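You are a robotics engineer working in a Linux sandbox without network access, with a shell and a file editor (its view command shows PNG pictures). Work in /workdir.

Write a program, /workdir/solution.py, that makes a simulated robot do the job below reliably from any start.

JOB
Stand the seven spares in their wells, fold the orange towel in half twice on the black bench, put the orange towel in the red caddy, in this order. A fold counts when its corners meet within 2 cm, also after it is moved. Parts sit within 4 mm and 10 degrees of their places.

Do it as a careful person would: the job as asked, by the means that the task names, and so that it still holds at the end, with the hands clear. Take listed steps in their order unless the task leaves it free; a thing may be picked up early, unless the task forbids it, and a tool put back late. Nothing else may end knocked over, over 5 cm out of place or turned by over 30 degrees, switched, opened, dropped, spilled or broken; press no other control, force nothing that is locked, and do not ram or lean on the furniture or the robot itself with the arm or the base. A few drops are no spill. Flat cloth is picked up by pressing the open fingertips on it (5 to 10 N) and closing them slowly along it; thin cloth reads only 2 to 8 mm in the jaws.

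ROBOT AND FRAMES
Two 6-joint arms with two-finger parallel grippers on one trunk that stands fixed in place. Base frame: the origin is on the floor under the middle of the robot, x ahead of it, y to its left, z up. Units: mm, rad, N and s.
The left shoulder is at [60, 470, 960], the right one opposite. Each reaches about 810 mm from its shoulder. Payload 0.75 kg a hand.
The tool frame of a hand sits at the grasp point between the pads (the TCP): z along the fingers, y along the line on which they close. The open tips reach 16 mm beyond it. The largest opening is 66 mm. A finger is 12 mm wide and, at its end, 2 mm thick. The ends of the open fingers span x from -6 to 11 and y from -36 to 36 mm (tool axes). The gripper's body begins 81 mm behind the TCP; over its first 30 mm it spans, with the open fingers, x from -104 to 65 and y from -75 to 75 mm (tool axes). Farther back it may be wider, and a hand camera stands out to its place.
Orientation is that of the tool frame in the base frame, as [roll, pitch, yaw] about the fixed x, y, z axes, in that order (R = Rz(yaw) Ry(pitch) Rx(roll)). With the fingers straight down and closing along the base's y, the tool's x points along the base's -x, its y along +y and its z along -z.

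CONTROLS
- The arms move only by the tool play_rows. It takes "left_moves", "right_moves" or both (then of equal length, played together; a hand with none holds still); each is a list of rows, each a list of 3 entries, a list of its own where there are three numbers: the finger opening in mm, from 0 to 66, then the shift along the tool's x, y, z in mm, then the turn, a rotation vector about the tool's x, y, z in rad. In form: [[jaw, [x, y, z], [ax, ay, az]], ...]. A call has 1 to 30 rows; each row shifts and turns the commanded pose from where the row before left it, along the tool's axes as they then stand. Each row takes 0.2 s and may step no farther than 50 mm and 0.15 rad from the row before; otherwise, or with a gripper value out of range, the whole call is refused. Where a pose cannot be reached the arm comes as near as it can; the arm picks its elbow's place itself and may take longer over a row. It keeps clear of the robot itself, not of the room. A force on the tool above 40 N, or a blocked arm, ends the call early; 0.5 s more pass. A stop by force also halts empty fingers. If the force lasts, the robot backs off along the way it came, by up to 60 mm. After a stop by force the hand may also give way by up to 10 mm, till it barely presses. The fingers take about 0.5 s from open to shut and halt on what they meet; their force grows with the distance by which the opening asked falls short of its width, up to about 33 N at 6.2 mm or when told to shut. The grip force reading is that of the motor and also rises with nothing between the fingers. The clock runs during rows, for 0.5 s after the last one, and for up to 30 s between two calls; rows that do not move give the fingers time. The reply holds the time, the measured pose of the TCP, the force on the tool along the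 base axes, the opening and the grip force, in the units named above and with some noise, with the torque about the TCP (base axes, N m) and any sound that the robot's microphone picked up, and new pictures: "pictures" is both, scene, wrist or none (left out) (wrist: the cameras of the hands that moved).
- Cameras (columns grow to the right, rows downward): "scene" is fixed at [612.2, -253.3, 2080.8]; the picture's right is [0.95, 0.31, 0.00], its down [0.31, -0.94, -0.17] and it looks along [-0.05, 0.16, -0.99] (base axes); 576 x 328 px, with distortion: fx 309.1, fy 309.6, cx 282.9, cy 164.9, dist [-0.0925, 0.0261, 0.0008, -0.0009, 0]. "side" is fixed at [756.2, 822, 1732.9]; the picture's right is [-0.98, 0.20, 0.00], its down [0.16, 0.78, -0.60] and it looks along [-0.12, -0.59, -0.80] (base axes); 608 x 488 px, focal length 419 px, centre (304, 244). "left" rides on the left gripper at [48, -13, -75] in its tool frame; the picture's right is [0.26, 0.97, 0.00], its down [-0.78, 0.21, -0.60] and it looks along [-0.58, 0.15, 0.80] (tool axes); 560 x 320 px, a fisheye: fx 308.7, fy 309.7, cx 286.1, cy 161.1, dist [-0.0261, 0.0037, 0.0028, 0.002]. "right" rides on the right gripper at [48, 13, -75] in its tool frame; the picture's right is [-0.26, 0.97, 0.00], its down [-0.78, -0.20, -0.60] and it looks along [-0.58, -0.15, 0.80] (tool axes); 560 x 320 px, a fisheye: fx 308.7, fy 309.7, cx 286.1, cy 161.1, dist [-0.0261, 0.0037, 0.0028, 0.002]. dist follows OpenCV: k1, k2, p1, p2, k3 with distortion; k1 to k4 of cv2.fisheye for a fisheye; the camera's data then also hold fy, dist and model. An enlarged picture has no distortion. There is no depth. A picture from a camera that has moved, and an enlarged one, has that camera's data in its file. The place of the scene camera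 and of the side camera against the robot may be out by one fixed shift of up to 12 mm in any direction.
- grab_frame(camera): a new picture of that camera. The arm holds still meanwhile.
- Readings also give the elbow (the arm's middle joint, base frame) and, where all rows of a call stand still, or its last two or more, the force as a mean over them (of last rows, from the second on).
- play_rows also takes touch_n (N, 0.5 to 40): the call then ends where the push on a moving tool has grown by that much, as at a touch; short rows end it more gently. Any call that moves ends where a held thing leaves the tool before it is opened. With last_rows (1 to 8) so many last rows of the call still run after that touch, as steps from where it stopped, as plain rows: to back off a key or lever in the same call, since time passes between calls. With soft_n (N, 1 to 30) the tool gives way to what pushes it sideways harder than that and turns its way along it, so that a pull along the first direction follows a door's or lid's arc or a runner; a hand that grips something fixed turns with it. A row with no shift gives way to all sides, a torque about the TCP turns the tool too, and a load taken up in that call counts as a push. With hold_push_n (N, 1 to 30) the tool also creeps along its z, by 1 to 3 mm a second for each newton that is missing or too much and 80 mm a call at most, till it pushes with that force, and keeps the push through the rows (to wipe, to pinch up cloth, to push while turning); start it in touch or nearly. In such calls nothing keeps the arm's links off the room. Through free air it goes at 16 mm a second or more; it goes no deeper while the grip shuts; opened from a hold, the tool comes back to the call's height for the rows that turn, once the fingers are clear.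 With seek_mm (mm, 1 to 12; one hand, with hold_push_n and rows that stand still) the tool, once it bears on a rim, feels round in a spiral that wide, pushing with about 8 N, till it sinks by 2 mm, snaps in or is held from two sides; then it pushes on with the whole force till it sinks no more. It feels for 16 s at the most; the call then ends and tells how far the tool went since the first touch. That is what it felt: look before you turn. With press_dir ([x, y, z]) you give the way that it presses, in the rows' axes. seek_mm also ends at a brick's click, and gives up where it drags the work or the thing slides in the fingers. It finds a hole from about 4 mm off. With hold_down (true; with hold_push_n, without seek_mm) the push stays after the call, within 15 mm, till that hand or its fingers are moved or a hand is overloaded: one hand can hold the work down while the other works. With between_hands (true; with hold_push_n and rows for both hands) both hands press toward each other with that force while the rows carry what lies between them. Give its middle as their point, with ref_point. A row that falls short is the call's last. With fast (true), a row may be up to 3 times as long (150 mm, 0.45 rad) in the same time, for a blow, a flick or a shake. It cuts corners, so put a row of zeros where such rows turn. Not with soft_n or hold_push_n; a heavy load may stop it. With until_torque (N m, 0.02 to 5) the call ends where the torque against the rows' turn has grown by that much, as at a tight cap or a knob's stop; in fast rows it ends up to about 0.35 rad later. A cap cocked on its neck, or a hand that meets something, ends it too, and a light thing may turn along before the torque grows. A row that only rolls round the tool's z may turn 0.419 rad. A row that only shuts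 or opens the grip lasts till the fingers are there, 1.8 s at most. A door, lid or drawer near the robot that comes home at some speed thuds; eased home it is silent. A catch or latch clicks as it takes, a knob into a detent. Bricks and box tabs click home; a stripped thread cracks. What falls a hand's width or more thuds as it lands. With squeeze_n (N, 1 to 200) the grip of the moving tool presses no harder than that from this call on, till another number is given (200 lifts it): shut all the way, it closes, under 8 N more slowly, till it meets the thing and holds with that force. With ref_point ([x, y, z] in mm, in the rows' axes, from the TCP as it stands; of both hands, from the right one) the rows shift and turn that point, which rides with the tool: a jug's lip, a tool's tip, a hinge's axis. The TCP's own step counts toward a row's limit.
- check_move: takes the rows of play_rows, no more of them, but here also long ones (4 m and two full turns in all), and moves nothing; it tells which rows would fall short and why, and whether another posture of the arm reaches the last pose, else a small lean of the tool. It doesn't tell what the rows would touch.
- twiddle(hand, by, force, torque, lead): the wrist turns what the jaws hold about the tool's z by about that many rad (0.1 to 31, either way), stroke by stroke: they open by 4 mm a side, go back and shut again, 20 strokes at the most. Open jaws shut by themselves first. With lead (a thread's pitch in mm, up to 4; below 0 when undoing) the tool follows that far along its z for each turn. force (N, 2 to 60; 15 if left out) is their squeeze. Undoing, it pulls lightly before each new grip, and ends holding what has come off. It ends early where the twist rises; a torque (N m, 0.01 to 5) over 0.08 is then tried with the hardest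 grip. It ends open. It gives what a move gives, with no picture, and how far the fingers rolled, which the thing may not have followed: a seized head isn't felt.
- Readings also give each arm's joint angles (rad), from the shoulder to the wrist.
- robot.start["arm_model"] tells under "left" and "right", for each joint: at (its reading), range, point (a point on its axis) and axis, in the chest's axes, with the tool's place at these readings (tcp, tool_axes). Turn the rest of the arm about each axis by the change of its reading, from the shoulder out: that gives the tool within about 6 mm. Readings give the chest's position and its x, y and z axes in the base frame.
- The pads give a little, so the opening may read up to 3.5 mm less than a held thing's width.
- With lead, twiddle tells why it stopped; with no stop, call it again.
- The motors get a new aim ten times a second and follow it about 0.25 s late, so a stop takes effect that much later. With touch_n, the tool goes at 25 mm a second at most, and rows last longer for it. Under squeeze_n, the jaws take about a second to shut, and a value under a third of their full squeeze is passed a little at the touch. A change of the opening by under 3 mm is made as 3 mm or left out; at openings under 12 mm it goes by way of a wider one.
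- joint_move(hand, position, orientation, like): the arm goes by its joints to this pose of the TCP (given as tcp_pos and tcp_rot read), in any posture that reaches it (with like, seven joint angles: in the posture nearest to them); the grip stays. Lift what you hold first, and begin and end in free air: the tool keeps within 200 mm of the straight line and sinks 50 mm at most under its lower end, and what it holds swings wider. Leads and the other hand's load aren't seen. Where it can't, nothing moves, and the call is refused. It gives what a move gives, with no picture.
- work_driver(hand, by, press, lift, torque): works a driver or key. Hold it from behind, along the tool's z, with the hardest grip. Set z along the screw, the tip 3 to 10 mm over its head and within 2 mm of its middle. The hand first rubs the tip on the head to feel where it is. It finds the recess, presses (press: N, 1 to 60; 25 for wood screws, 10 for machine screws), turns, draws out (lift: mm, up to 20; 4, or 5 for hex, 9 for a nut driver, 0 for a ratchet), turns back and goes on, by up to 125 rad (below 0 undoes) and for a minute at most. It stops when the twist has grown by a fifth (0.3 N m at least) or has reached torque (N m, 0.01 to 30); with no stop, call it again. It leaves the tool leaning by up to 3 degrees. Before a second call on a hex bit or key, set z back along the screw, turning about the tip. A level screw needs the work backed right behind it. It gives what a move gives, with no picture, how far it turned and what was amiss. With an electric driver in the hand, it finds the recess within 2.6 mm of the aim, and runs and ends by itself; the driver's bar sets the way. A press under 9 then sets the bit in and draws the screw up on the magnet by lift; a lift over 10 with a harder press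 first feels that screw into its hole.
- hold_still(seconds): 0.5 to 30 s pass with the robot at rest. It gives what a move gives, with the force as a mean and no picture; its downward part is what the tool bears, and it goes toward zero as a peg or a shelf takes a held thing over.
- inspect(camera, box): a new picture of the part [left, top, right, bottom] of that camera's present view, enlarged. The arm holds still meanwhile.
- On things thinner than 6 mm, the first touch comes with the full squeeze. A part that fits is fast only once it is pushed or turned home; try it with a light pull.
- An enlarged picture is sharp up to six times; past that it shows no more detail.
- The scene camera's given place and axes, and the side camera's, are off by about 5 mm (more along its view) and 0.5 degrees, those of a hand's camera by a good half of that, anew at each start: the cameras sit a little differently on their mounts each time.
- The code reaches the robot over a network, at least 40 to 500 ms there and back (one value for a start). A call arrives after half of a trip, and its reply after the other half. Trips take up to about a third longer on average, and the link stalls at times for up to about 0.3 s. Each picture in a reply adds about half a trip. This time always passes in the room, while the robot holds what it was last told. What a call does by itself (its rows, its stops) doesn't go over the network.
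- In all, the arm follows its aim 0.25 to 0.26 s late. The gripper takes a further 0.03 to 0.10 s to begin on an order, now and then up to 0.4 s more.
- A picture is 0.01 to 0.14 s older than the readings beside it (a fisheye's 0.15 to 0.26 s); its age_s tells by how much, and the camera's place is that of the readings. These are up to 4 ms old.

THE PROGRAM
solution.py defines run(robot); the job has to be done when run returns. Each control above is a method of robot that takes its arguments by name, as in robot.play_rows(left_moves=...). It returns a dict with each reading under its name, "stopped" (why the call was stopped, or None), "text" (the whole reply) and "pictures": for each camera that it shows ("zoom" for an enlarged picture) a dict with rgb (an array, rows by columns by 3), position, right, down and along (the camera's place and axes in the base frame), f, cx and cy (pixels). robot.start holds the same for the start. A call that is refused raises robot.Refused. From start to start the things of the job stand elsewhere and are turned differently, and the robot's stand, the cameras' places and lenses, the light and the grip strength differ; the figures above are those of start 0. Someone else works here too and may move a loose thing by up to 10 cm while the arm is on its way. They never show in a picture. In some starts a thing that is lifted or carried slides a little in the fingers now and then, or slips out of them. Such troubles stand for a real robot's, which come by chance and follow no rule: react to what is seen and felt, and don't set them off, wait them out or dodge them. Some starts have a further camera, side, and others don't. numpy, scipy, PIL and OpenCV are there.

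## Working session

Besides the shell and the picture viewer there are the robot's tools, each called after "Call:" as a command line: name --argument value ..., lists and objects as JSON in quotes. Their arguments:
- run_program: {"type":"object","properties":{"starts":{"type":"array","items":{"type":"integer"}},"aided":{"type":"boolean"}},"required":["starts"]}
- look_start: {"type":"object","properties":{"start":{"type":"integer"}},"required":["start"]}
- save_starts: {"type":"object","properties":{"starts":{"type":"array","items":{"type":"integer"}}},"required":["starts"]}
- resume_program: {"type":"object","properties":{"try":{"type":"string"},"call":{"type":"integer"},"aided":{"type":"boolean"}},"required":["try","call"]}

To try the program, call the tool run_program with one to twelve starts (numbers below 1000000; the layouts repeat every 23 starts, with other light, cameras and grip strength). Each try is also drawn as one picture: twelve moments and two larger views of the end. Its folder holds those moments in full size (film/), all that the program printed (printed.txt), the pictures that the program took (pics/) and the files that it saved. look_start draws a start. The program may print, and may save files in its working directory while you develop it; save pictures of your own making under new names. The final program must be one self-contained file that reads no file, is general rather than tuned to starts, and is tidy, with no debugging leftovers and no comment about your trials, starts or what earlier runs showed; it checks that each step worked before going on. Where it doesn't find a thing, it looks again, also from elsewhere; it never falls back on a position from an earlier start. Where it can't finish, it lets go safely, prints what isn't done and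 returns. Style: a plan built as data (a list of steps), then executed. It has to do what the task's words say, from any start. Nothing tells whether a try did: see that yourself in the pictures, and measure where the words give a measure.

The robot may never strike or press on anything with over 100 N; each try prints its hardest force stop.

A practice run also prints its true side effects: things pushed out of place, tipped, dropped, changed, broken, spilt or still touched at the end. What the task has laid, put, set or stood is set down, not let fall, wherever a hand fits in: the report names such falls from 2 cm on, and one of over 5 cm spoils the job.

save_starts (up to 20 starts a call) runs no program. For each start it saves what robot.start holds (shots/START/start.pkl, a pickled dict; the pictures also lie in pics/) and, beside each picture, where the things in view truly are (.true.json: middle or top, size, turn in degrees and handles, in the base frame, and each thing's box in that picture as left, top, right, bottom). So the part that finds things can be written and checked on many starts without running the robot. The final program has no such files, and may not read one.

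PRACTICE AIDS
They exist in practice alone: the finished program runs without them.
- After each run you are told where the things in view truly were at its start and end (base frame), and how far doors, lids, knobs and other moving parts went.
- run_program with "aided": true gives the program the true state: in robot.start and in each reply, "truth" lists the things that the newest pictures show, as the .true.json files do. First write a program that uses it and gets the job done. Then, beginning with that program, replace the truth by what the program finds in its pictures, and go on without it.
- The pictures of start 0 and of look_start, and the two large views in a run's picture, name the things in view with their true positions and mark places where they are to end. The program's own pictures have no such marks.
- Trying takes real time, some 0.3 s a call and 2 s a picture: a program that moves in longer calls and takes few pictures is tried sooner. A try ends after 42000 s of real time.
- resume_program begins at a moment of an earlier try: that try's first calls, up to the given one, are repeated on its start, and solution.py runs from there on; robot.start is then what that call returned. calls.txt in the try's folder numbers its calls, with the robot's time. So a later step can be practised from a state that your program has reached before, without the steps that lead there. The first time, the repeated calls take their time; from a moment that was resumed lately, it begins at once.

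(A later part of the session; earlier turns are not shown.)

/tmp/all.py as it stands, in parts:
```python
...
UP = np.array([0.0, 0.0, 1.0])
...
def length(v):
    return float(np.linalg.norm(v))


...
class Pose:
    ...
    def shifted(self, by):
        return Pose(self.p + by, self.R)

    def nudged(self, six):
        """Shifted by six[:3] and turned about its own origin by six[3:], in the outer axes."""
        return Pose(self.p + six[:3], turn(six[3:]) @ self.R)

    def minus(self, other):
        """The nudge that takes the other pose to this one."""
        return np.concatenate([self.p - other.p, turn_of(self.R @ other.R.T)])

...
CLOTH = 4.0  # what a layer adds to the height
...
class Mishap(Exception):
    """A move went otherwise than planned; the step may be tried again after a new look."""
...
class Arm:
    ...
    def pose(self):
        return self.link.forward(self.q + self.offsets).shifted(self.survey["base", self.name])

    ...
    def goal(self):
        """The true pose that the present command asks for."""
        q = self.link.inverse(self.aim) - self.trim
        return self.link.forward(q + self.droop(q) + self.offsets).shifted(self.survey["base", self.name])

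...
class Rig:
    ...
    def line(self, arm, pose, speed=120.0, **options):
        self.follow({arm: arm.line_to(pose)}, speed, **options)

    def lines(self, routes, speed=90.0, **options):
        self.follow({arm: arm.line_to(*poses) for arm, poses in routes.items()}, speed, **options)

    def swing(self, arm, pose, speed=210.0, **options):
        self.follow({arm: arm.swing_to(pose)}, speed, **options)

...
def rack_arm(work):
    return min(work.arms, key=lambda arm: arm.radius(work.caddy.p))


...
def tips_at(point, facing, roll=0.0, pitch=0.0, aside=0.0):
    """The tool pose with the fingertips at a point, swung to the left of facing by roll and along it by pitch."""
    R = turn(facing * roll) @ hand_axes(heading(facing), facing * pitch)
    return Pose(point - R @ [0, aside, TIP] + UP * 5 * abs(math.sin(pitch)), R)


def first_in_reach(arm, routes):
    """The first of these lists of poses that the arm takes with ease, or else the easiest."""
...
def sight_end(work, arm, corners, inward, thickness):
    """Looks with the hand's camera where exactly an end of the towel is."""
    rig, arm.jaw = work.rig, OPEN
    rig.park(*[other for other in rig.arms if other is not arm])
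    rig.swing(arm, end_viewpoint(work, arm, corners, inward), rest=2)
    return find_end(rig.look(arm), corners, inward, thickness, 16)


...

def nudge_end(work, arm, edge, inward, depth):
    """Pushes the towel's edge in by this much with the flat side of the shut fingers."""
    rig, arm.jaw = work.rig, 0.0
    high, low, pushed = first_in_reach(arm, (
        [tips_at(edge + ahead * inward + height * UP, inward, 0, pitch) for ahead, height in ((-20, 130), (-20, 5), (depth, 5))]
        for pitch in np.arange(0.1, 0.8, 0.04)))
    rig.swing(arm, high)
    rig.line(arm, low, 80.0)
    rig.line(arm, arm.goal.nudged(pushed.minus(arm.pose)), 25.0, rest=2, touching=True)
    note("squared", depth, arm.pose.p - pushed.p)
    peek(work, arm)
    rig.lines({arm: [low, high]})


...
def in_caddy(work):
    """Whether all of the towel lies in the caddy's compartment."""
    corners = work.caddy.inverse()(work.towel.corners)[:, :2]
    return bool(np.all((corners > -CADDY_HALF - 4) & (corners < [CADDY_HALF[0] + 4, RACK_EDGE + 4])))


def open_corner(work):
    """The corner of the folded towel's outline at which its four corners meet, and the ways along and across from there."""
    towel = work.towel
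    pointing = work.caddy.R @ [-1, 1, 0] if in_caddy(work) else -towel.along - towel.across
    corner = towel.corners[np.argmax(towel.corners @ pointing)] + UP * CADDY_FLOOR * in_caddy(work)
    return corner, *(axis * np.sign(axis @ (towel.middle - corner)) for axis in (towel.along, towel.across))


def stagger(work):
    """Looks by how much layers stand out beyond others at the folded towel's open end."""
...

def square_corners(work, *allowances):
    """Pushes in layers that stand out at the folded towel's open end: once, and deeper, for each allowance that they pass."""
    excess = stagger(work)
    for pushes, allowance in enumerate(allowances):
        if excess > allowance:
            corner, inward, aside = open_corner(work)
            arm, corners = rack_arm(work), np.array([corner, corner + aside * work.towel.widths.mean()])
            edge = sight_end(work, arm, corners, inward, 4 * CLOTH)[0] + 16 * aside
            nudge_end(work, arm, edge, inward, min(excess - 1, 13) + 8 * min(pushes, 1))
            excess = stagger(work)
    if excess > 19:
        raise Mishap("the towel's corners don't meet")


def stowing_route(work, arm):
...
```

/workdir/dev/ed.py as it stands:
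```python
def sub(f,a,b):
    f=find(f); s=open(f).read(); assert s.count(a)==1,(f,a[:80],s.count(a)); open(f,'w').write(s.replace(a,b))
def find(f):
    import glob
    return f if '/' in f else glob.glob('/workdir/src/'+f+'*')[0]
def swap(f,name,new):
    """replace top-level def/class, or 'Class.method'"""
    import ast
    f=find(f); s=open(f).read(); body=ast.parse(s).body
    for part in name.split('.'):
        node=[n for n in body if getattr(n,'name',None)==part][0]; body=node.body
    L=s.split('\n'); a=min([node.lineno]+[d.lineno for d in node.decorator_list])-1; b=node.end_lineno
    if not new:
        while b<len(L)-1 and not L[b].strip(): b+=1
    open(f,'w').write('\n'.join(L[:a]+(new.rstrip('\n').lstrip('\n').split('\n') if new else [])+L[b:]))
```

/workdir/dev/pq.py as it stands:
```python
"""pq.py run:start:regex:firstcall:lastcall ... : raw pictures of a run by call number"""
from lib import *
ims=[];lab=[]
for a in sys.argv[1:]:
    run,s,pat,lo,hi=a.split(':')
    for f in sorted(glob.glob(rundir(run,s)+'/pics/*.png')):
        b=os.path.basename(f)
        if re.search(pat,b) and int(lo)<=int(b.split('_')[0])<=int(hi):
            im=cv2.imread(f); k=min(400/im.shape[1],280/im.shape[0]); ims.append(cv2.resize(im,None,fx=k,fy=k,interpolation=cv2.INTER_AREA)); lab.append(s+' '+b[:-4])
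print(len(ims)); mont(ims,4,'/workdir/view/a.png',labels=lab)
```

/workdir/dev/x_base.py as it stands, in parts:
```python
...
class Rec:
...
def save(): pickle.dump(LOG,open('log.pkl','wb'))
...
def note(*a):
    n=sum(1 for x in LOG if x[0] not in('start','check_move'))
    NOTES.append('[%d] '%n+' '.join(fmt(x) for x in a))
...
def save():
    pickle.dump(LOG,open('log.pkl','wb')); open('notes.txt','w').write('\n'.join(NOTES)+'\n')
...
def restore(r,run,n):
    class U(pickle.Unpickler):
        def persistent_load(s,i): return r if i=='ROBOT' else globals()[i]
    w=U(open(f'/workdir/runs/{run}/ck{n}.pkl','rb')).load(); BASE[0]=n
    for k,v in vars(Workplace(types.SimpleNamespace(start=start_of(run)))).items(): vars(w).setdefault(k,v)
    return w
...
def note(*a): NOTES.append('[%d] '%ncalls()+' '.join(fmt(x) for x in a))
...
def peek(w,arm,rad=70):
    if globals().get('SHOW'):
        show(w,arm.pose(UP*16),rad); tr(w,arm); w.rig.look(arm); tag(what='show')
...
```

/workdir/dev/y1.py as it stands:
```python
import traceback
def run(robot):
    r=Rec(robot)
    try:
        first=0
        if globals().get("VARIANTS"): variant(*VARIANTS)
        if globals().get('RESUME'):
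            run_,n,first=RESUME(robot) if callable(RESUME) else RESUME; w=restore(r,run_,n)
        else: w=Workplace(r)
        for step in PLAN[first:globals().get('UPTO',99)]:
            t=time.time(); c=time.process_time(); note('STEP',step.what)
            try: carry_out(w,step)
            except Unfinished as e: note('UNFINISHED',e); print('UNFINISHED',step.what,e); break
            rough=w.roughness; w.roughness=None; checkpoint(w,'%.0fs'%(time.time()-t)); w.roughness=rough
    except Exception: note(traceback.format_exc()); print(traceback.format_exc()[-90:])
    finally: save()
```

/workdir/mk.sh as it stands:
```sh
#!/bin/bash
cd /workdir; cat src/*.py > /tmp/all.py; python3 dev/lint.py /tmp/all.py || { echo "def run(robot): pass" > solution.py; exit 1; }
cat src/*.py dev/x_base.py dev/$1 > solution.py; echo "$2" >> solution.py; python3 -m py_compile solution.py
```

Call:
resume_program --try "067_start158" --call 615 --aided true

```text
start 158: the program ran to its end; ended at 963 s after 34 calls; force stops 0; side effects: none; picture: runs/085_start158/film.png
truly, at the start (base frame, mm): grease pot middle [466.0, 427.0, 756.0], turned 89.0 degrees; small descaler bottle middle [300.0, 301.0, 774.0], turned -124.0 degrees; yellow thermostat carton middle [675.0, 263.0, 767.0], turned 85.0 degrees; drain valve middle [367.0, 259.0, 760.0], turned -80.0 degrees; anode rod middle [346.0, 382.0, 780.0], turned -103.0 degrees; sealant stick middle [263.0, 476.0, 768.0], turned -113.0 degrees; blue lamp carton middle [653.0, 347.0, 759.0], turned 88.0 degrees; orange towel middle [405.0, 42.0, 736.0], its own corners [[284.0, -161.0, 735.0], [536.0, -152.0, 737.0], [521.0, 245.0, 735.0], [277.0, 237.0, 735.0]], 97% lying open; black bench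 top [533.0, -14.0, 732.0], turned -92.0 degrees; red caddy top [384.0, -405.0, 736.0], turned -92.0 degrees; red caddy middle [385.0, -369.0, 747.0], turned -92.0 degrees
truly, at the end (base frame, mm): grease pot middle [529.0, -263.0, 760.0], turned -4.0 degrees; small descaler bottle middle [473.0, -262.0, 778.0], turned 173.0 degrees; yellow thermostat carton middle [428.0, -259.0, 771.0], turned -92.0 degrees; drain valve middle [381.0, -257.0, 764.0], turned -140.0 degrees; anode rod middle [336.0, -256.0, 784.0], turned -167.0 degrees; sealant stick middle [293.0, -254.0, 772.0], turned 77.0 degrees; blue lamp carton middle [248.0, -252.0, 763.0], turned -2.0 degrees; orange towel middle [379.0, -405.0, 747.0], its own corners [[285.0, -354.0, 744.0], [283.0, -355.0, 739.0], [291.0, -350.0, 755.0], [274.0, -350.0, 752.0]], 27% lying open; black bench top [533.0, -14.0, 732.0], turned -92.0 degrees; red caddy top [384.0, -405.0, 736.0], turned -92.0 degrees; red caddy middle [385.0, -369.0, 747.0], turned -92.0 degrees
```

```bash
cd /workdir && grep -E "TRUE|pat|stagger" runs/085_start158/notes.txt | cut -c1-170; cd dev; python3 pq.py '85:158:zoom|right:0:2000'
```

```text
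[617] TRUE ((286 -354 11) (283 -355 6) (297 -351 42) (283 -350 17)) 0.27 gaps (3 14 15 5 11 5)
[617] stagger 8.00 0.00
[624] pat [ 0.4 -0.1 -0.3] [ 0.8 -0.1  1.3]
[633] TRUE ((286 -354 11) (283 -355 6) (291 -350 26) (276 -350 18)) 0.27 gaps (3 15 9 11 6 9)
[633] stagger 11.00 0.00
[640] pat [ 0.9  1.6 -0.1] [ 0.7 -0.2  1.6]
[649] TRUE ((285 -354 11) (283 -355 6) (291 -350 22) (274 -350 19)) 0.27 gaps (2 17 9 12 7 10)
[649] stagger 13.50 0.00
18
```

View /workdir/view/a.png

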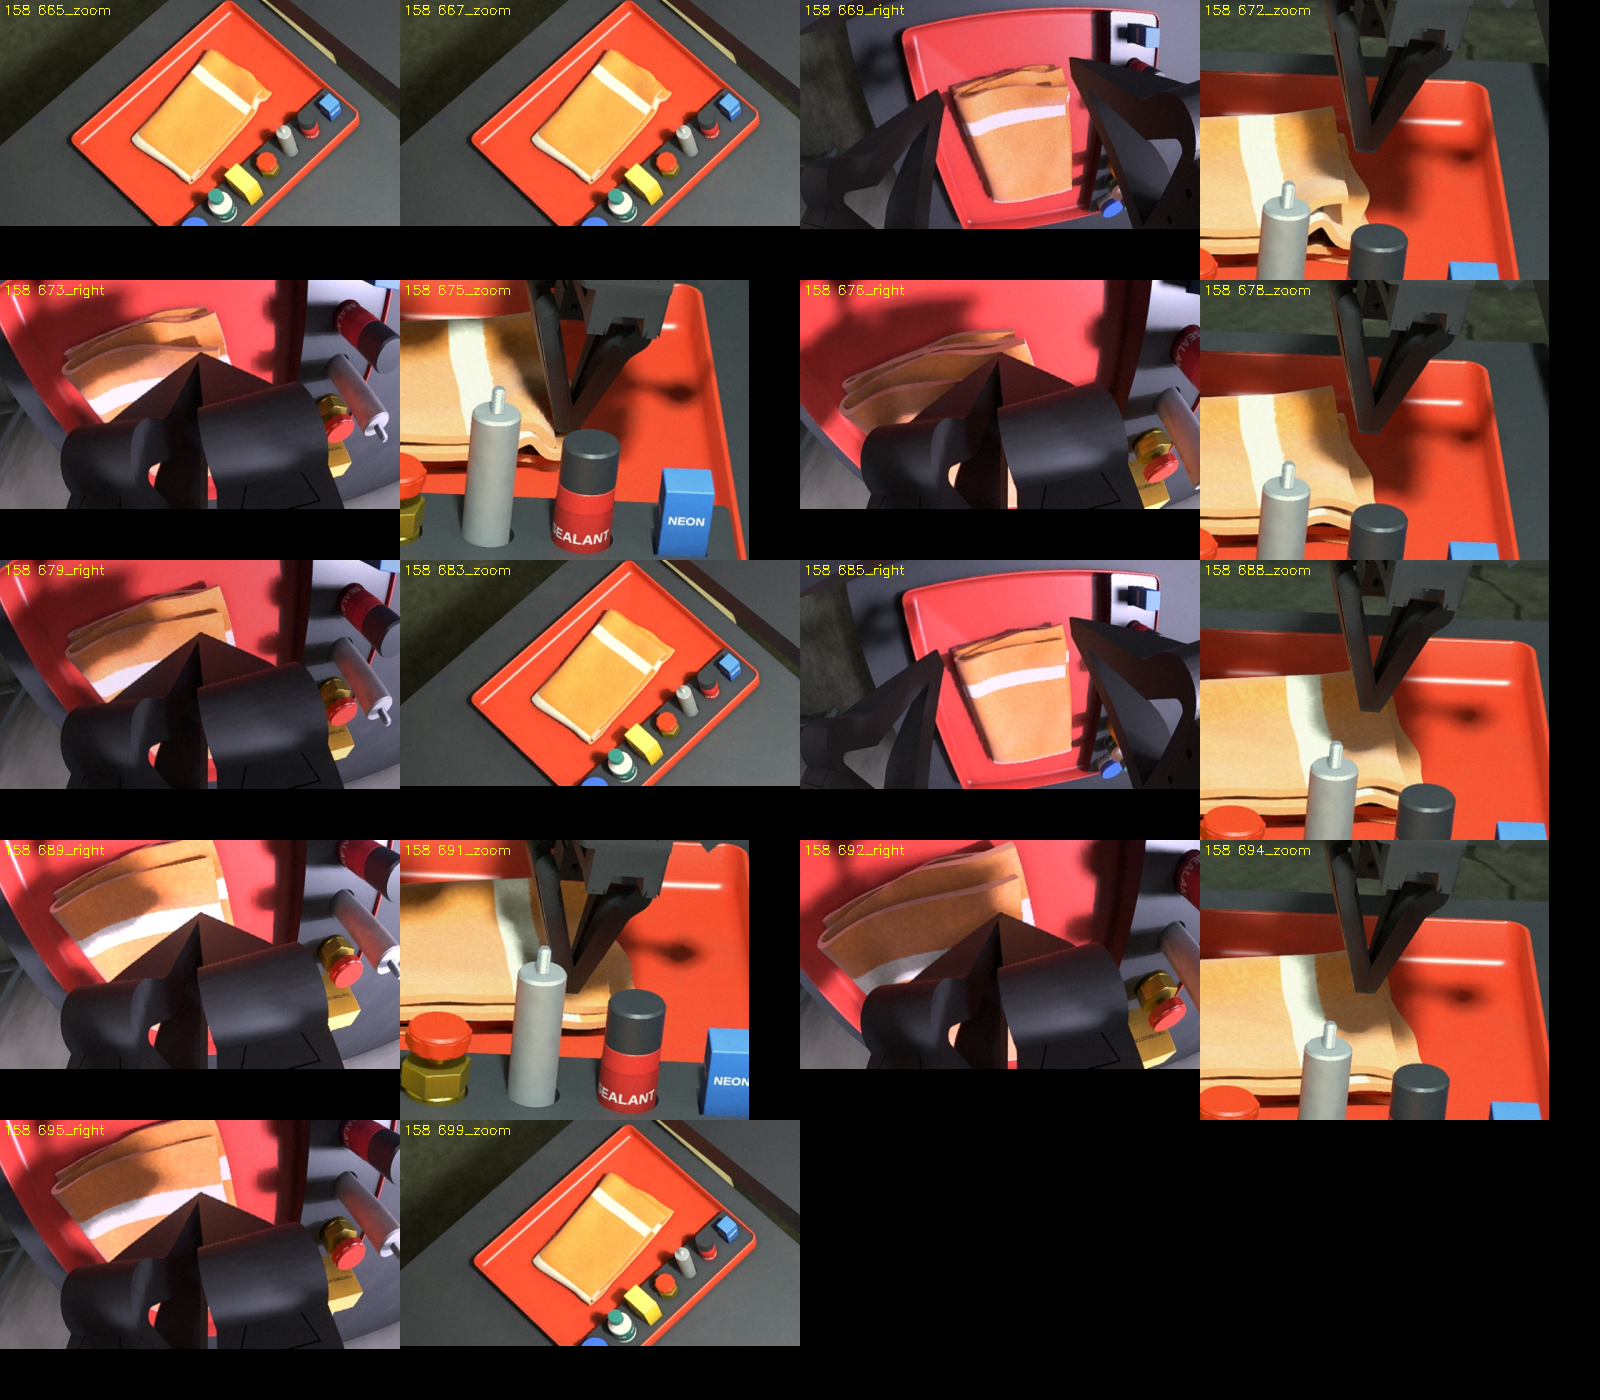

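```bash
cd /workdir && cat > dev/y4.py <<'E'
import traceback
def pat(work, arm, edge, inward, depth, low, shift):
    rig, arm.jaw = work.rig, JAW
    high, over, down = first_in_reach(arm, (
        [tips_at(edge + depth * inward + height * UP, inward, 0, pitch) for height in (130, 60, low)]
        for pitch in np.arange(0.1, 0.8, 0.04)))
    rig.swing(arm, high); rig.line(arm, over)
    rig.line(arm, arm.goal.nudged(down.minus(arm.pose)), 30.0, rest=2, touching=True)
    p=arm.pose.p
    if length(shift): rig.line(arm, arm.goal.shifted(shift), 20.0, rest=2, touching=True)
    note('pat', depth, low, shift, p-down.p, arm.pose.p-p, arm.force)
    rig.line(arm, arm.goal.shifted(UP*40), 60.); rig.line(arm,high)
def run(robot):
    r=Rec(robot)
    try:
        run_,n,first=RESUME(robot) if callable(RESUME) else RESUME; w=restore(r,run_,n)
        for depth,side,low,a,b in PATS:
            stagger(w); corner, inward, aside = open_corner(w)
            arm, corners = rack_arm(w), np.array([corner, corner + aside * w.towel.widths.mean()])
            edge = sight_end(w, arm, corners, inward, 4 * CLOTH)[0] + side * aside
            pat(w,arm,edge,inward,depth,low,a*inward+b*aside)
        stagger(w)
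    except Exception: note(traceback.format_exc()); print(traceback.format_exc()[-90:])
    finally: save()
E
./mk.sh y4.py "JAW=10.; PATS=[(24,18,18,0,0),(30,20,21,-8,0),(30,20,19,-8,0),(30,20,20,0,8),(30,20,20,8,0),(30,20,20,0,-8),(30,20,16,-8,0)]; RESUME=('067_start158',615,15)"
```

```text
(no output)
```

Call:
resume_program --try "067_start158" --call 615 --aided true

```text
start 158: the program ran to its end; ended at 1062 s after 78 calls; force stops 0; side effects: none; picture: runs/086_start158/film.png
truly, at the start (base frame, mm): grease pot middle [466.0, 427.0, 756.0], turned 89.0 degrees; small descaler bottle middle [300.0, 301.0, 774.0], turned -124.0 degrees; yellow thermostat carton middle [675.0, 263.0, 767.0], turned 85.0 degrees; drain valve middle [367.0, 259.0, 760.0], turned -80.0 degrees; anode rod middle [346.0, 382.0, 780.0], turned -103.0 degrees; sealant stick middle [263.0, 476.0, 768.0], turned -113.0 degrees; blue lamp carton middle [653.0, 347.0, 759.0], turned 88.0 degrees; orange towel middle [405.0, 42.0, 736.0], its own corners [[284.0, -161.0, 735.0], [536.0, -152.0, 737.0], [521.0, 245.0, 735.0], [277.0, 237.0, 735.0]], 97% lying open; black bench top [533.0, -14.0, 732.0], turned -92.0 degrees; red caddy top [384.0, -405.0, 736.0], turned -92.0 degrees; red caddy middle [385.0, -369.0, 747.0], turned -92.0 degrees
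truly, at the end (base frame, mm): grease pot middle [529.0, -263.0, 760.0], turned -4.0 degrees; small descaler bottle middle [473.0, -262.0, 778.0], turned 173.0 degrees; yellow thermostat carton middle [428.0, -259.0, 771.0], turned -92.0 degrees; drain valve middle [381.0, -257.0, 764.0], turned -140.0 degrees; anode rod middle [336.0, -256.0, 784.0], turned -167.0 degrees; sealant stick middle [293.0, -254.0, 772.0], turned 77.0 degrees; blue lamp carton middle [248.0, -252.0, 763.0], turned -2.0 degrees; orange towel middle [379.0, -404.0, 747.0], its own corners [[283.0, -353.0, 744.0], [283.0, -355.0, 739.0], [289.0, -350.0, 756.0], [273.0, -349.0, 752.0]], 27% lying open; black bench top [533.0, -14.0, 732.0], turned -92.0 degrees; red caddy top [384.0, -405.0, 736.0], turned -92.0 degrees; red caddy middle [385.0, -369.0, 747.0], turned -92.0 degrees
```

```bash
cd /workdir && grep -E "TRUE|pat" $(ls -d runs/* | tail -1)/notes.txt | cut -c1-170
```

```text
[617] TRUE ((286 -354 11) (283 -355 6) (297 -351 42) (283 -350 17)) 0.27 gaps (3 14 15 5 11 5)
[622] pat 24 18 [ 0.  0. -0.] [0.5 0.1 0. ] [0. 0. 0.] [0.6 0.1 1.8]
[627] TRUE ((285 -354 11) (283 -355 6) (294 -350 26) (278 -349 18)) 0.27 gaps (2 16 12 9 10 8)
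[633] pat 30 21 [-8.  -0.7  0. ] [-2.3  1.2 -1.1] [-6.1 -1.3 -0.7] [ 2.4  0.7 -1.9]
[638] TRUE ((284 -355 11) (283 -355 6) (292 -351 23) (275 -350 19)) 0.27 gaps (1 17 10 10 9 9)
[644] pat 30 19 [-8.  -0.7  0. ] [-0.6  0.  -1.1] [-5.6 -1.4 -0.6] [ 2.9  0.3 -1.6]
[649] TRUE ((283 -355 11) (283 -354 6) (290 -351 23) (274 -351 19)) 0.27 gaps (1 16 8 10 8 9)
[655] pat 30 20 [ 0.7 -8.  -0. ] [0.4 0.8 0. ] [ 0.6 -7.7 -1.7] [ 1.9  1.4 -0.7]
[660] TRUE ((283 -355 11) (283 -354 6) (290 -354 24) (274 -351 19)) 0.27 gaps (1 16 7 10 7 9)
[666] pat 30 20 [ 8.   0.7 -0. ] [ 0.4  0.5 -0.7] [ 6.2  0.  -0.2] [-2.4 -0.4  1.3]
[671] TRUE ((284 -354 11) (283 -355 6) (293 -353 24) (275 -350 18)) 0.27 gaps (1 18 10 10 9 9)
[677] pat 30 20 [-0.7  8.   0. ] [-1.1  2.1 -1.1] [-0.9  5.3 -0.3] [-1.5 -2.1  1.1]
[682] TRUE ((284 -353 11) (283 -355 6) (292 -349 23) (275 -349 18)) 0.27 gaps (2 17 11 10 9 10)
[688] pat 30 16 [-8.  -0.6  0. ] [-0.9  0.2 -0.1] [-5.9 -0.4  0.3] [ 2.8  0.1 -1.2]
[693] TRUE ((283 -353 11) (283 -355 6) (289 -350 23) (273 -349 19)) 0.27 gaps (2 16 8 11 7 12)
```

```bash
cd /workdir/dev && python3 - <<'E'
from ed import *
swap('88','nudge_end','''
def poke(work, arm, point, facing, start, end):
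    """Moves the shut fingertips from start to end and back; each is a distance ahead of a point and a height over it."""
    rig, arm.jaw = work.rig, 0.0
    high, first, last = first_in_reach(arm, (
        [tips_at(point + ahead * facing + height * UP, facing, 0, pitch) for ahead, height in ((start[0], 130), start, end)]
        for pitch in np.arange(0.1, 0.8, 0.04)))
    rig.swing(arm, high)
    rig.line(arm, first, 80.0)
    rig.line(arm, arm.goal.nudged(last.minus(arm.pose)), 25.0, rest=2, touching=True)
    note("squared", end, arm.pose.p - last.p)
    peek(work, arm)
    rig.lines({arm: [first, high]})
''')
swap('90','square_corners','''
def square_corners(work, *allowances):
    """Pushes in layers that stand out at the folded towel's open end: once, and deeper, for each allowance that they pass."""
    arm, excess, pushes = rack_arm(work), stagger(work), 0
    while pushes < len(allowances) and excess > allowances[pushes]:
        corner, inward, aside = open_corner(work)
        corner = sight_end(work, arm, np.array([corner, corner + aside * work.towel.widths.mean()]), inward, 4 * CLOTH)[0]
        poke(work, arm, corner + 16 * aside, inward, (-20, 5), (min(excess - 1, 13) + 8 * min(pushes, 1), 5))
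        excess, pushes = stagger(work), pushes + 1
    if excess > 19:
        raise Mishap("the towel's corners don't meet")
    if pushes and in_caddy(work):
        pat_corner(work)
''')
sub('90','''def square_corners(''','''def pat_corner(work):
    """Pats down the layers that a push has raised at the folded towel's open corner."""
    corner, inward, aside = open_corner(work)
    poke(work, rack_arm(work), corner + 14 * aside, inward, (14, 60), (14, 20))
    note("patted", stagger(work))


def square_corners(''')
E
cd ..; ./mk.sh y1.py "TRIES=6"
```

```text
(no output)
```

Call:
run_program --starts '[257,251,259,261,262,263,264,265]' --aided true

```text
start 257: the program ran to its end; ended at 1000 s after 641 calls; force stops 0; side effects: none; picture: runs/087_start257/film.png
truly, at the start (base frame, mm): grease pot middle [520.0, 324.0, 768.0], turned 46.0 degrees; small descaler bottle middle [389.0, 492.0, 786.0], turned 40.0 degrees; yellow thermostat carton middle [491.0, 441.0, 779.0], turned 123.0 degrees; drain valve middle [394.0, 573.0, 773.0], turned 87.0 degrees; anode rod middle [375.0, 393.0, 793.0], turned -94.0 degrees; sealant stick middle [802.0, 421.0, 780.0], turned -34.0 degrees; blue lamp carton middle [672.0, 435.0, 772.0], turned 19.0 degrees; orange towel middle [549.0, 50.0, 749.0], its own corners [[439.0, -160.0, 747.0], [691.0, -138.0, 750.0], [654.0, 259.0, 747.0], [411.0, 237.0, 747.0]], 97% lying open; black bench top [688.0, 28.0, 744.0], turned -89.0 degrees; red caddy top [559.0, -370.0, 748.0], turned -89.0 degrees; red caddy middle [559.0, -334.0, 759.0], turned -89.0 degrees
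truly, at the end (base frame, mm): grease pot middle [696.0, -221.0, 772.0], turned -122.0 degrees; small descaler bottle middle [642.0, -222.0, 790.0], turned -18.0 degrees; yellow thermostat carton middle [595.0, -224.0, 783.0], turned 91.0 degrees; drain valve middle [548.0, -223.0, 776.0], turned 74.0 degrees; anode rod middle [504.0, -224.0, 797.0], turned -122.0 degrees; sealant stick middle [461.0, -224.0, 784.0], turned -138.0 degrees; blue lamp carton middle [417.0, -226.0, 776.0], turned -89.0 degrees; orange towel middle [554.0, -354.0, 760.0], its own corners [[446.0, -327.0, 757.0], [446.0, -323.0, 751.0], [451.0, -326.0, 770.0], [441.0, -329.0, 764.0]], 27% lying open; black bench top [688.0, 28.0, 744.0], turned -89.0 degrees; red caddy top [560.0, -370.0, 748.0], turned -89.0 degrees
While trying to stand the grease pot in its well: the right hand lost its hold

start 251: the program ran to its end; ended at 1234 s after 671 calls; force stops 0; side effects: none; picture: runs/087_start251/film.png
truly, at the start (base frame, mm): grease pot middle [641.0, 234.0, 759.0], turned -48.0 degrees; small descaler bottle middle [489.0, 536.0, 777.0], turned -30.0 degrees; yellow thermostat carton middle [543.0, 296.0, 770.0], turned 7.0 degrees; drain valve middle [385.0, 339.0, 763.0], turned -57.0 degrees; anode rod middle [285.0, 313.0, 783.0], turned -120.0 degrees; sealant stick middle [595.0, 364.0, 771.0], turned -87.0 degrees; blue lamp carton middle [345.0, 259.0, 762.0], turned 118.0 degrees; orange towel middle [420.0, 41.0, 739.0], its own corners [[296.0, -161.0, 738.0], [548.0, -155.0, 740.0], [538.0, 243.0, 738.0], [295.0, 238.0, 738.0]], 97% lying open; black bench top [568.0, -6.0, 735.0], turned -93.0 degrees; red caddy top [414.0, -395.0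, 739.0], turned -93.0 degrees; red caddy middle [416.0, -359.0, 750.0], turned -93.0 degrees
truly, at the end (base frame, mm): grease pot middle [560.0, -254.0, 763.0], turned -107.0 degrees; small descaler bottle middle [506.0, -251.0, 781.0], turned -143.0 degrees; yellow thermostat carton middle [459.0, -249.0, 774.0], turned -92.0 degrees; drain valve middle [412.0, -248.0, 767.0], turned -152.0 degrees; anode rod middle [368.0, -245.0, 787.0], turned -140.0 degrees; sealant stick middle [325.0, -243.0, 775.0], turned -148.0 degrees; blue lamp carton middle [280.0, -242.0, 766.0], turned 88.0 degrees; orange towel middle [415.0, -394.0, 750.0], its own corners [[316.0, -334.0, 747.0], [317.0, -336.0, 742.0], [323.0, -342.0, 760.0], [317.0, -340.0, 755.0]], 26% lying open; black bench top [568.0, -6.0, 735.0], turned -93.0 degrees; red caddy top [414.0, -395.0, 739.0], turned -93.0 degrees; red caddy middle [416.0, -359.0, 750.0], turned -93.0 degrees

start 259: the program ran to its end; ended at 1009 s after 661 calls; force stops 0; side effects: none; picture: runs/087_start259/film.png
truly, at the start (base frame, mm): grease pot middle [499.0, 285.0, 757.0], turned 77.0 degrees; small descaler bottle middle [423.0, 320.0, 775.0], turned -180.0 degrees; yellow thermostat carton middle [712.0, 208.0, 768.0], turned -84.0 degrees; drain valve middle [441.0, 455.0, 761.0], turned -147.0 degrees; anode rod middle [312.0, 341.0, 781.0], turned -107.0 degrees; sealant stick middle [575.0, 544.0, 769.0], turned 19.0 degrees; blue lamp carton middle [388.0, 443.0, 760.0], turned 57.0 degrees; orange towel middle [418.0, 7.0, 738.0], its own corners [[288.0, -191.0, 736.0], [541.0, -193.0, 738.0], [543.0, 205.0, 736.0], [299.0, 208.0, 736.0]], 97% lying open; black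 bench top [586.0, -19.0, 733.0], turned -94.0 degrees; red caddy top [425.0, -405.0, 737.0], turned -94.0 degrees; red caddy middle [428.0, -369.0, 748.0], turned -94.0 degrees
truly, at the end (base frame, mm): grease pot middle [574.0, -267.0, 761.0], turned -24.0 degrees; small descaler bottle middle [519.0, -264.0, 779.0], turned 107.0 degrees; yellow thermostat carton middle [472.0, -261.0, 772.0], turned -93.0 degrees; drain valve middle [426.0, -259.0, 765.0], turned 86.0 degrees; anode rod middle [382.0, -254.0, 785.0], turned -169.0 degrees; sealant stick middle [339.0, -252.0, 773.0], turned -75.0 degrees; blue lamp carton middle [294.0, -250.0, 764.0], turned -3.0 degrees; orange towel middle [422.0, -401.0, 749.0], its own corners [[325.0, -353.0, 745.0], [323.0, -354.0, 740.0], [331.0, -352.0, 761.0], [315.0, -355.0, 752.0]], 27% lying open; black bench top [586.0, -19.0, 733.0], turned -94.0 degrees; red caddy top [425.0, -405.0, 737.0], turned -94.0 degrees
While trying to stand the thermostat carton in its well: the thermostat carton slid in the fingers

start 261: the program ran to its end; ended at 1124 s after 626 calls; force stops 0; side effects: none; picture: runs/087_start261/film.png
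truly, at the start (base frame, mm): grease pot middle [456.0, 415.0, 754.0], turned 16.0 degrees; small descaler bottle middle [613.0, 549.0, 772.0], turned -63.0 degrees; yellow thermostat carton middle [549.0, 533.0, 765.0], turned -169.0 degrees; drain valve middle [350.0, 371.0, 759.0], turned -157.0 degrees; anode rod middle [294.0, 417.0, 779.0], turned -49.0 degrees; sealant stick middle [642.0, 442.0, 766.0], turned -66.0 degrees; blue lamp carton middle [357.0, 454.0, 758.0], turned -64.0 degrees; orange towel middle [477.0, 72.0, 735.0], its own corners [[362.0, -135.0, 733.0], [614.0, -118.0, 736.0], [587.0, 279.0, 733.0], [343.0, 263.0, 733.0]], 97% lying open; black bench top [620.0, 61.0, 730.0], turned -84.0 degrees; red caddy top [527.0, -347.0, 734.0], turned -84.0 degrees; red caddy middle [523.0, -311.0, 745.0], turned -84.0 degrees; rumpled blue t-shirt middle [433.0, 1082.0, 740.0], its own corners (two of the hem, then the upper outer ends) [[552.0, 1327.0, 732.0], [398.0, 1495.0, 733.0], [223.0, 1055.0, 737.0], [619.0, 760.0, 732.0]], the middle of its top edge [264.0, 859.0, 732.0], 53% lying open
truly, at the end (base frame, mm): grease pot middle [649.0, -187.0, 758.0], turned -40.0 degrees; small descaler bottle middle [597.0, -193.0, 776.0], turned -163.0 degrees; yellow thermostat carton middle [550.0, -197.0, 769.0], turned 95.0 degrees; drain valve middle [502.0, -202.0, 762.0], turned 52.0 degrees; anode rod middle [459.0, -207.0, 783.0], turned -56.0 degrees; sealant stick middle [416.0, -210.0, 770.0], turned -149.0 degrees; blue lamp carton middle [371.0, -214.0, 762.0], turned -174.0 degrees; orange towel middle [526.0, -345.0, 746.0], its own corners [[420.0, -309.0, 743.0], [424.0, -309.0, 737.0], [424.0, -308.0, 755.0], [418.0,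 -304.0, 750.0]], 27% lying open; black bench top [620.0, 61.0, 730.0], turned -84.0 degrees; red caddy top [527.0, -347.0, 734.0], turned -84.0 degrees

start 262: the program ran to its end; ended at 948 s after 606 calls; force stops 0; side effects: none; picture: runs/087_start262/film.png
truly, at the start (base frame, mm): grease pot middle [574.0, 405.0, 774.0], turned 140.0 degrees; small descaler bottle middle [339.0, 331.0, 792.0], turned -164.0 degrees; yellow thermostat carton middle [498.0, 363.0, 785.0], turned 14.0 degrees; drain valve middle [471.0, 285.0, 778.0], turned 32.0 degrees; anode rod middle [372.0, 420.0, 798.0], turned -96.0 degrees; sealant stick middle [398.0, 491.0, 786.0], turned -119.0 degrees; blue lamp carton middle [565.0, 492.0, 777.0], turned 84.0 degrees; orange towel middle [492.0, 20.0, 754.0], its own corners [[380.0, -188.0, 753.0], [631.0, -168.0, 755.0], [598.0, 229.0, 753.0], [355.0, 209.0, 753.0]], 98% lying open; black bench top [613.0, -6.0, 750.0], turned -88.0 degrees; red caddy top [491.0, -406.0, 754.0], turned -88.0 degrees; red caddy middle [490.0, -370.0, 765.0], turned -88.0 degrees
truly, at the end (base frame, mm): grease pot middle [626.0, -254.0, 778.0], turned 128.0 degrees; small descaler bottle middle [572.0, -256.0, 796.0], turned 93.0 degrees; yellow thermostat carton middle [524.0, -257.0, 789.0], turned -88.0 degrees; drain valve middle [479.0, -258.0, 782.0], turned 18.0 degrees; anode rod middle [434.0, -260.0, 802.0], turned -135.0 degrees; sealant stick middle [390.0, -262.0, 790.0], turned -177.0 degrees; blue lamp carton middle [345.0, -262.0, 781.0], turned 2.0 degrees; orange towel middle [484.0, -405.0, 765.0], its own corners [[383.0, -356.0, 762.0], [381.0, -357.0, 757.0], [391.0, -358.0,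 775.0], [376.0, -358.0, 769.0]], 27% lying open; black bench top [613.0, -6.0, 750.0], turned -88.0 degrees; red caddy top [491.0, -406.0, 754.0], turned -88.0 degrees

start 263: the program ran to its end; ended at 944 s after 605 calls; force stops 0; side effects: none; picture: runs/087_start263/film.png
truly, at the start (base frame, mm): grease pot middle [331.0, 346.0, 756.0], turned 78.0 degrees; small descaler bottle middle [394.0, 554.0, 774.0], turned -109.0 degrees; yellow thermostat carton middle [540.0, 447.0, 767.0], turned -114.0 degrees; drain valve middle [315.0, 418.0, 760.0], turned -159.0 degrees; anode rod middle [503.0, 359.0, 781.0], turned -93.0 degrees; sealant stick middle [426.0, 327.0, 768.0], turned 92.0 degrees; blue lamp carton middle [445.0, 471.0, 760.0], turned 170.0 degrees; orange towel middle [454.0, 78.0, 737.0], its own corners [[359.0, -140.0, 735.0], [609.0, -99.0, 738.0], [543.0, 294.0, 735.0], [302.0, 255.0, 735.0]], 97% lying open; black bench top [628.0, 54.0, 732.0], turned -84.0 degrees; red caddy top [535.0, -354.0, 736.0], turned -84.0 degrees; red caddy middle [531.0, -318.0, 747.0], turned -84.0 degrees
truly, at the end (base frame, mm): grease pot middle [658.0, -193.0, 760.0], turned 24.0 degrees; small descaler bottle middle [605.0, -198.0, 778.0], turned 138.0 degrees; yellow thermostat carton middle [557.0, -204.0, 771.0], turned 97.0 degrees; drain valve middle [511.0, -208.0, 764.0], turned 102.0 degrees; anode rod middle [467.0, -214.0, 785.0], turned -160.0 degrees; sealant stick middle [424.0, -218.0, 772.0], turned 21.0 degrees; blue lamp carton middle [381.0, -223.0, 764.0], turned 96.0 degrees; orange towel middle [535.0, -343.0, 749.0], its own corners [[422.0, -316.0, 744.0], [427.0, -311.0, 739.0],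 [437.0, -311.0, 757.0], [428.0, -311.0, 752.0]], 27% lying open; black bench top [628.0, 54.0, 732.0], turned -84.0 degrees; red caddy top [535.0, -354.0, 736.0], turned -84.0 degrees

start 264: the program ran to its end; ended at 1071 s after 675 calls; force stops 0; side effects: none; picture: runs/087_start264/film.png
truly, at the start (base frame, mm): grease pot middle [567.0, 523.0, 761.0], turned 147.0 degrees; small descaler bottle middle [474.0, 415.0, 779.0], turned -117.0 degrees; yellow thermostat carton middle [655.0, 282.0, 772.0], turned -20.0 degrees; drain valve middle [536.0, 438.0, 765.0], turned -95.0 degrees; anode rod middle [433.0, 334.0, 785.0], turned -82.0 degrees; sealant stick middle [549.0, 342.0, 773.0], turned 52.0 degrees; blue lamp carton middle [484.0, 287.0, 764.0], turned 25.0 degrees; orange towel middle [526.0, 26.0, 741.0], its own corners [[421.0, -187.0, 740.0], [672.0, -158.0, 742.0], [625.0, 237.0, 740.0], [383.0, 210.0, 740.0]], 97% lying open; black bench top [651.0, 5.0, 737.0], turned -88.0 degrees; red caddy top [527.0, -395.0, 741.0], turned -88.0 degrees; red caddy middle [526.0, -359.0, 752.0], turned -88.0 degrees
truly, at the end (base frame, mm): grease pot middle [662.0, -244.0, 765.0], turned 73.0 degrees; small descaler bottle middle [609.0, -245.0, 783.0], turned -174.0 degrees; yellow thermostat carton middle [562.0, -247.0, 776.0], turned -88.0 degrees; drain valve middle [514.0, -248.0, 769.0], turned -135.0 degrees; anode rod middle [470.0, -249.0, 789.0], turned -155.0 degrees; sealant stick middle [427.0, -250.0, 777.0], turned 38.0 degrees; blue lamp carton middle [383.0, -252.0, 768.0], turned -89.0 degrees; orange towel middle [519.0, -396.0, 752.0], its own corners [[421.0, -350.0, 749.0], [420.0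, -350.0, 744.0], [426.0, -348.0, 763.0], [410.0, -353.0, 756.0]], 27% lying open; black bench top [651.0, 5.0, 737.0], turned -88.0 degrees; red caddy top [527.0, -395.0, 741.0], turned -88.0 degrees
While trying to stand the drain valve in its well: the drain valve isn't where it was seen

start 265: the program ran to its end; ended at 1014 s after 667 calls; force stops 0; side effects: none; picture: runs/087_start265/film.png
truly, at the start (base frame, mm): grease pot middle [745.0, 412.0, 757.0], turned -14.0 degrees; small descaler bottle middle [354.0, 252.0, 775.0], turned -155.0 degrees; yellow thermostat carton middle [593.0, 444.0, 768.0], turned -68.0 degrees; drain valve middle [391.0, 356.0, 761.0], turned 165.0 degrees; anode rod middle [550.0, 243.0, 781.0], turned -63.0 degrees; sealant stick middle [503.0, 277.0, 769.0], turned -33.0 degrees; blue lamp carton middle [493.0, 363.0, 760.0], turned -78.0 degrees; orange towel middle [445.0, -8.0, 737.0], its own corners [[308.0, -202.0, 736.0], [560.0, -212.0, 738.0], [576.0, 185.0, 736.0], [332.0, 196.0, 736.0]], 97% lying open; black bench top [618.0, -73.0, 733.0], turned -96.0 degrees; red caddy top [441.0, -452.0, 737.0], turned -96.0 degrees; red caddy middle [445.0, -416.0, 748.0], turned -96.0 degrees
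truly, at the end (base frame, mm): grease pot middle [596.0, -320.0, 761.0], turned -75.0 degrees; small descaler bottle middle [542.0, -314.0, 779.0], turned -177.0 degrees; yellow thermostat carton middle [495.0, -311.0, 772.0], turned -96.0 degrees; drain valve middle [449.0, -304.0, 765.0], turned 127.0 degrees; anode rod middle [404.0, -299.0, 785.0], turned -99.0 degrees; sealant stick middle [362.0, -295.0, 773.0], turned -54.0 degrees; blue lamp carton middle [317.0, -291.0, 764.0], turned 175.0 degrees; orange towel middle [440.0, -448.0, 749.0], its own corners [[355.0, -385.0, 745.0], [351.0, -385.0, 740.0], [352.0, -393.0, 758.0], [335.0, -389.0, 745.0]], 27% lying open; black bench top [618.0, -73.0, 733.0], turned -96.0 degrees; red caddy top [441.0, -452.0, 737.0], turned -96.0 degrees
While trying to stand the drain valve in its well: the drain valve isn't where it was seen
```

```bash
cd /workdir && python3 dev/tw.py 87 87 0 | cut -c1-175; grep -B7 -A12 MISHAP runs/087_start259/notes.txt | cut -c1-150; grep -E "TRUE|squared|stagger|patted|STEP" runs/087_start265/notes.txt | tail -22 | cut -c1-150
```

```text
87/251 4.60,4.30 f1 -2,-1 -4,0 | f2 -3,0 3,4 5,11 | s1 1,11 5,11 6,14 | end -1,2 0,-4 6,-6 =11 [13, 15, 16, 18, 7] [-3, 3]
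87/257 3.60,4.00 f1 -3,0 -5,-2 | f2 -3,1 -7,-4 -6,6 | s1 -3,1 -7,-4 -6,6 | end 0,-4 -5,-6 5,-3 =10 [6, 6] [3, 3]
87/259 4.30,4.60 f1 -4,-1 -5,1 | f2 -5,3 -9,-8 -7,9 | s1 -4,5 -8,-4 -7,9 | end 2,1 -8,-1 8,2 =16 [17, 12, 10, 16, 12, 12] [0, 3]
87/261 3.80,4.20 f1 -8,0 -4,-1 | f2 -8,0 -9,-1 -8,4 | s1 -8,0 -9,-1 -8,4 | end -4,0 -6,5 0,1 =8 [3, 4] [3, 1]
87/262 4.10,4.10 f1 -5,0 -6,3 | f2 -7,6 -6,-7 -2,8 | s1 -7,4 -6,-2 -3,6 | end 2,1 -5,-1 10,-1 =15 [12, 4, 12] [2, 2]
87/263 3.80,4.00 f1 -3,-6 -3,-6 | f2 -3,-3 -5,-1 0,4 | s1 -3,-3 -5,-1 0,4 | end -5,-5 1,0 10,0 =16 [4, 8] [3, 0]
87/264 4.30,4.30 f1 -3,-1 -3,1 | f2 -5,2 -7,-12 -9,5 | s1 -5,2 -7,-11 -10,6 | end 1,0 -10,-3 6,2 =17 [17, 13, 13, 13, 15, 12, 12] [1, 3]
87/265 4.20,4.80 f1 -2,-1 -17,2 | f2 -3,4 -3,-15 5,4 | s1 -3,10 -3,-11 2,5 | end 4,0 -16,-4 1,-8 =20 [19, 15, 14, 14, 14] [-3, 3]
8 [11. 15. 16. 18.] [ 8. 10. 11. 15. 16. 16. 17. 20.]
[178] towel [ 290.2 -197.4  546.5 -202.5  549.3  201.9  310.8  206.6] 404.31 [256.4 238.5] 0.00
[182] HOP thermostat carton left 10.07 [719.2 204.6 733.4][ 2.1 -0.4  5.5] [410.9   7.7 738. ][ 0.   0.  42.2] [ 0.  0. 48.][180.  50. 160.]
[184] sight thermostat carton (0.67 1.00 [ 0.1 -1.5 -1.5 -2.  -0.6 -1.4])
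[187] at [-1.3 -0.2 -1.8 -0.   0.5  0.1]
[188] shut 47.80 11.50 [ 0.5  0.5 -1.6  0.2 -0.1  0.3]
[190] hold 0 0.60 0.84 [-2.9 -1.7  2.1 -0.1 -0.5  0.6]
[194] hold 0 0.58 0.87 [-0.3 -0.1 -0.2 -0.1  0.3 -0. ]
[194] MISHAP stand the thermostat carton in its well the thermostat carton slid in the fingers
[198] hold 0 0.58 0.87 [ 0.3  0.  -0.2 -0.1  0.4 -0.1]
[199] steer 6 [ 1.6 -1.   6.8 -0.5 -0.3  0.1] [-1.7  1.4  1.1]
[200] down [ 3.3 -1.  -0.9 -0.2 -0.7  0.1] [-2.2  1.4  2.3]
[205] sight thermostat carton (0.64 1.00 [-3.5  1.  -1.3  0.5  0.2 21.2])
[211] towel [ 290.2 -197.4  546.5 -202.5  549.3  201.9  310.8  206.5] 404.35 [256.3 238.6] 0.00
[213] HOP thermostat carton left 1.09 [473.9 293.9 731.8][  -0.    -0.1 -128.4] [418.9   7.7 738. ][   0.     0.  -138.4] [ 0.  0. 48.][-180.   10.  -
[215] sight thermostat carton (0.71 1.00 [ 1.2  0.4 -0.5  0.  -0.6 -0.3])
[218] sight thermostat carton (0.75 0.74 [ 0.2 -0.3 -0.2 -0.1 -0.2 -0.8])
[219] at [ 0.5 -1.1  1.7 -0.2 -0.2  0.1]
[220] shut 25.20 12.30 [-0.  -1.1  0.1 -0.2  0.  -0.2]
[222] hold 0 0.67 1.00 [ 0.3  0.7 -0.6 -0.   0.9 -0.3]
[226] hold 0 0.59 1.00 [-0.1  0.2  0.2 -0.   0.2  0.2]
[571] STEP fold the towel in half across
[573] TRUE ((345 -177 7) (347 -176 2) (403 218 2) (386 220 6)) 0.52 gaps (2 17 398 399 399 398)
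[593] TRUE ((346 30 7) (349 26 2) (354 30 20) (346 11 12)) 0.27 gaps (5 21 6 19 8 15)
[593] STEP square the towel's corners
[595] TRUE ((346 30 7) (349 26 2) (354 30 20) (346 11 12)) 0.27 gaps (5 21 6 19 8 15)
[595] stagger 19.00 13.91
[600] squared (13 5) [-1.  -2.4 -2.5]
[604] TRUE ((346 31 7) (349 26 2) (353 30 20) (347 14 9)) 0.27 gaps (6 17 6 17 7 12)
[604] stagger 15.00 9.84
[609] squared (21 5) [-0.1 -1.6 -0.9]
[613] TRUE ((347 39 7) (348 26 2) (353 33 20) (347 17 4)) 0.27 gaps (13 17 9 22 8 9)
[613] stagger 14.00 6.26
[618] squared (21.00 5) [ 1.8 -2.2 -0.7]
[622] TRUE ((347 38 7) (350 28 2) (352 33 19) (347 17 4)) 0.27 gaps (10 17 5 21 7 11)
[622] stagger 13.50 6.08
[622] STEP put the towel in the caddy
[625] TRUE ((347 38 7) (350 28 2) (352 33 19) (347 17 4)) 0.27 gaps (10 17 5 21 7 11)
[646] TRUE ((355 -385 11) (351 -385 6) (352 -393 24) (335 -389 11)) 0.27 gaps (4 17 8 20 9 16)
[646] STEP square the towel's corners in the caddy
[648] TRUE ((355 -385 11) (351 -385 6) (352 -393 24) (335 -389 11)) 0.27 gaps (4 17 8 20 9 16)
[648] stagger 13.50 0.00
[648] STEP check that the spares still stand in their wells
```

```bash
cd /workdir && cat dev/tw4.py; grep -A14 "STEP fold the towel in half along" runs/087_start265/notes.txt | cut -c1-200
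```

```text
from tw import *
E={'b':[],'c':[]}; M={'b':[],'c':[]}
for f in sorted(glob.glob('/workdir/runs/0[6-9]*/notes.txt')):
    c=None; pend=None; k=None
    for l in open(f):
        if ' STEP ' in l: k='c' if 'in the caddy' in l else 'b'
        if ' TRUE ' in l:
            c=np.array(re.findall(r'-?\d+',l.split('TRUE')[1].split('))')[0]),float).reshape(4,3)
            if pend: E[k].append('%d>%d'%(round(pend),round(gap(c)))); pend=None
        if 'squared' in l: pend=gap(c)
        if '] stagger' in l: M[k].append((max(map(float,l.split()[-2:])),gap(c)))
for k in E:
    print(k,' '.join(E[k])); m=np.array(M[k]); print(np.corrcoef(m.T)[0,1],(m[:,1]-m[:,0]).mean(),(m[:,1]-m[:,0]).std())
print(sorted((int(a),round(b)) for a,b in M['c']))
[547] STEP fold the towel in half along its length
[550] towel [ 305.4 -204.6  563.6 -217.8  578.6  187.   339.3  199. ] 404.93 [258.5 239.6] 0.00
[550] TRUE ((308 -202 2) (560 -212 4) (576 185 2) (332 196 2)) 0.97 gaps (252 244 397 399 471 467)
[550] spread 0 0
[552] end left [338.6 198.3 580.2 188.8] [-0.6 -0.7  1.7  1.8]
[552] wrinkle shift -0.45
[555] end right [ 306.8 -204.   562.7 -215.9] [ 1.4  0.5 -0.9  1.8]
[555] wrinkle shift 0.52
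[560] pressed ([-0.2  0.9  1.7] [-0.3 -0.5  2.3])
[562] pinched (([-1.7  0.9  1.5] 4.20) ([-0.2 -1.9  2.2] 4.80))
[571] towel [ 336.7 -178.5  469.8 -192.1  512.3  206.8  381.5  223.3] 402.75 [133.8 131.8] 0.00
[571] TRUE ((345 -177 7) (347 -176 2) (403 218 2) (386 220 6)) 0.52 gaps (2 17 398 399 399 398)
[571] CHECKPOINT 571 149s
[571] STEP fold the towel in half across
[573] towel [ 336.7 -178.6  469.8 -192.   512.4  206.8  381.4  223.3] 402.73 [133.7 132. ] 0.00
```

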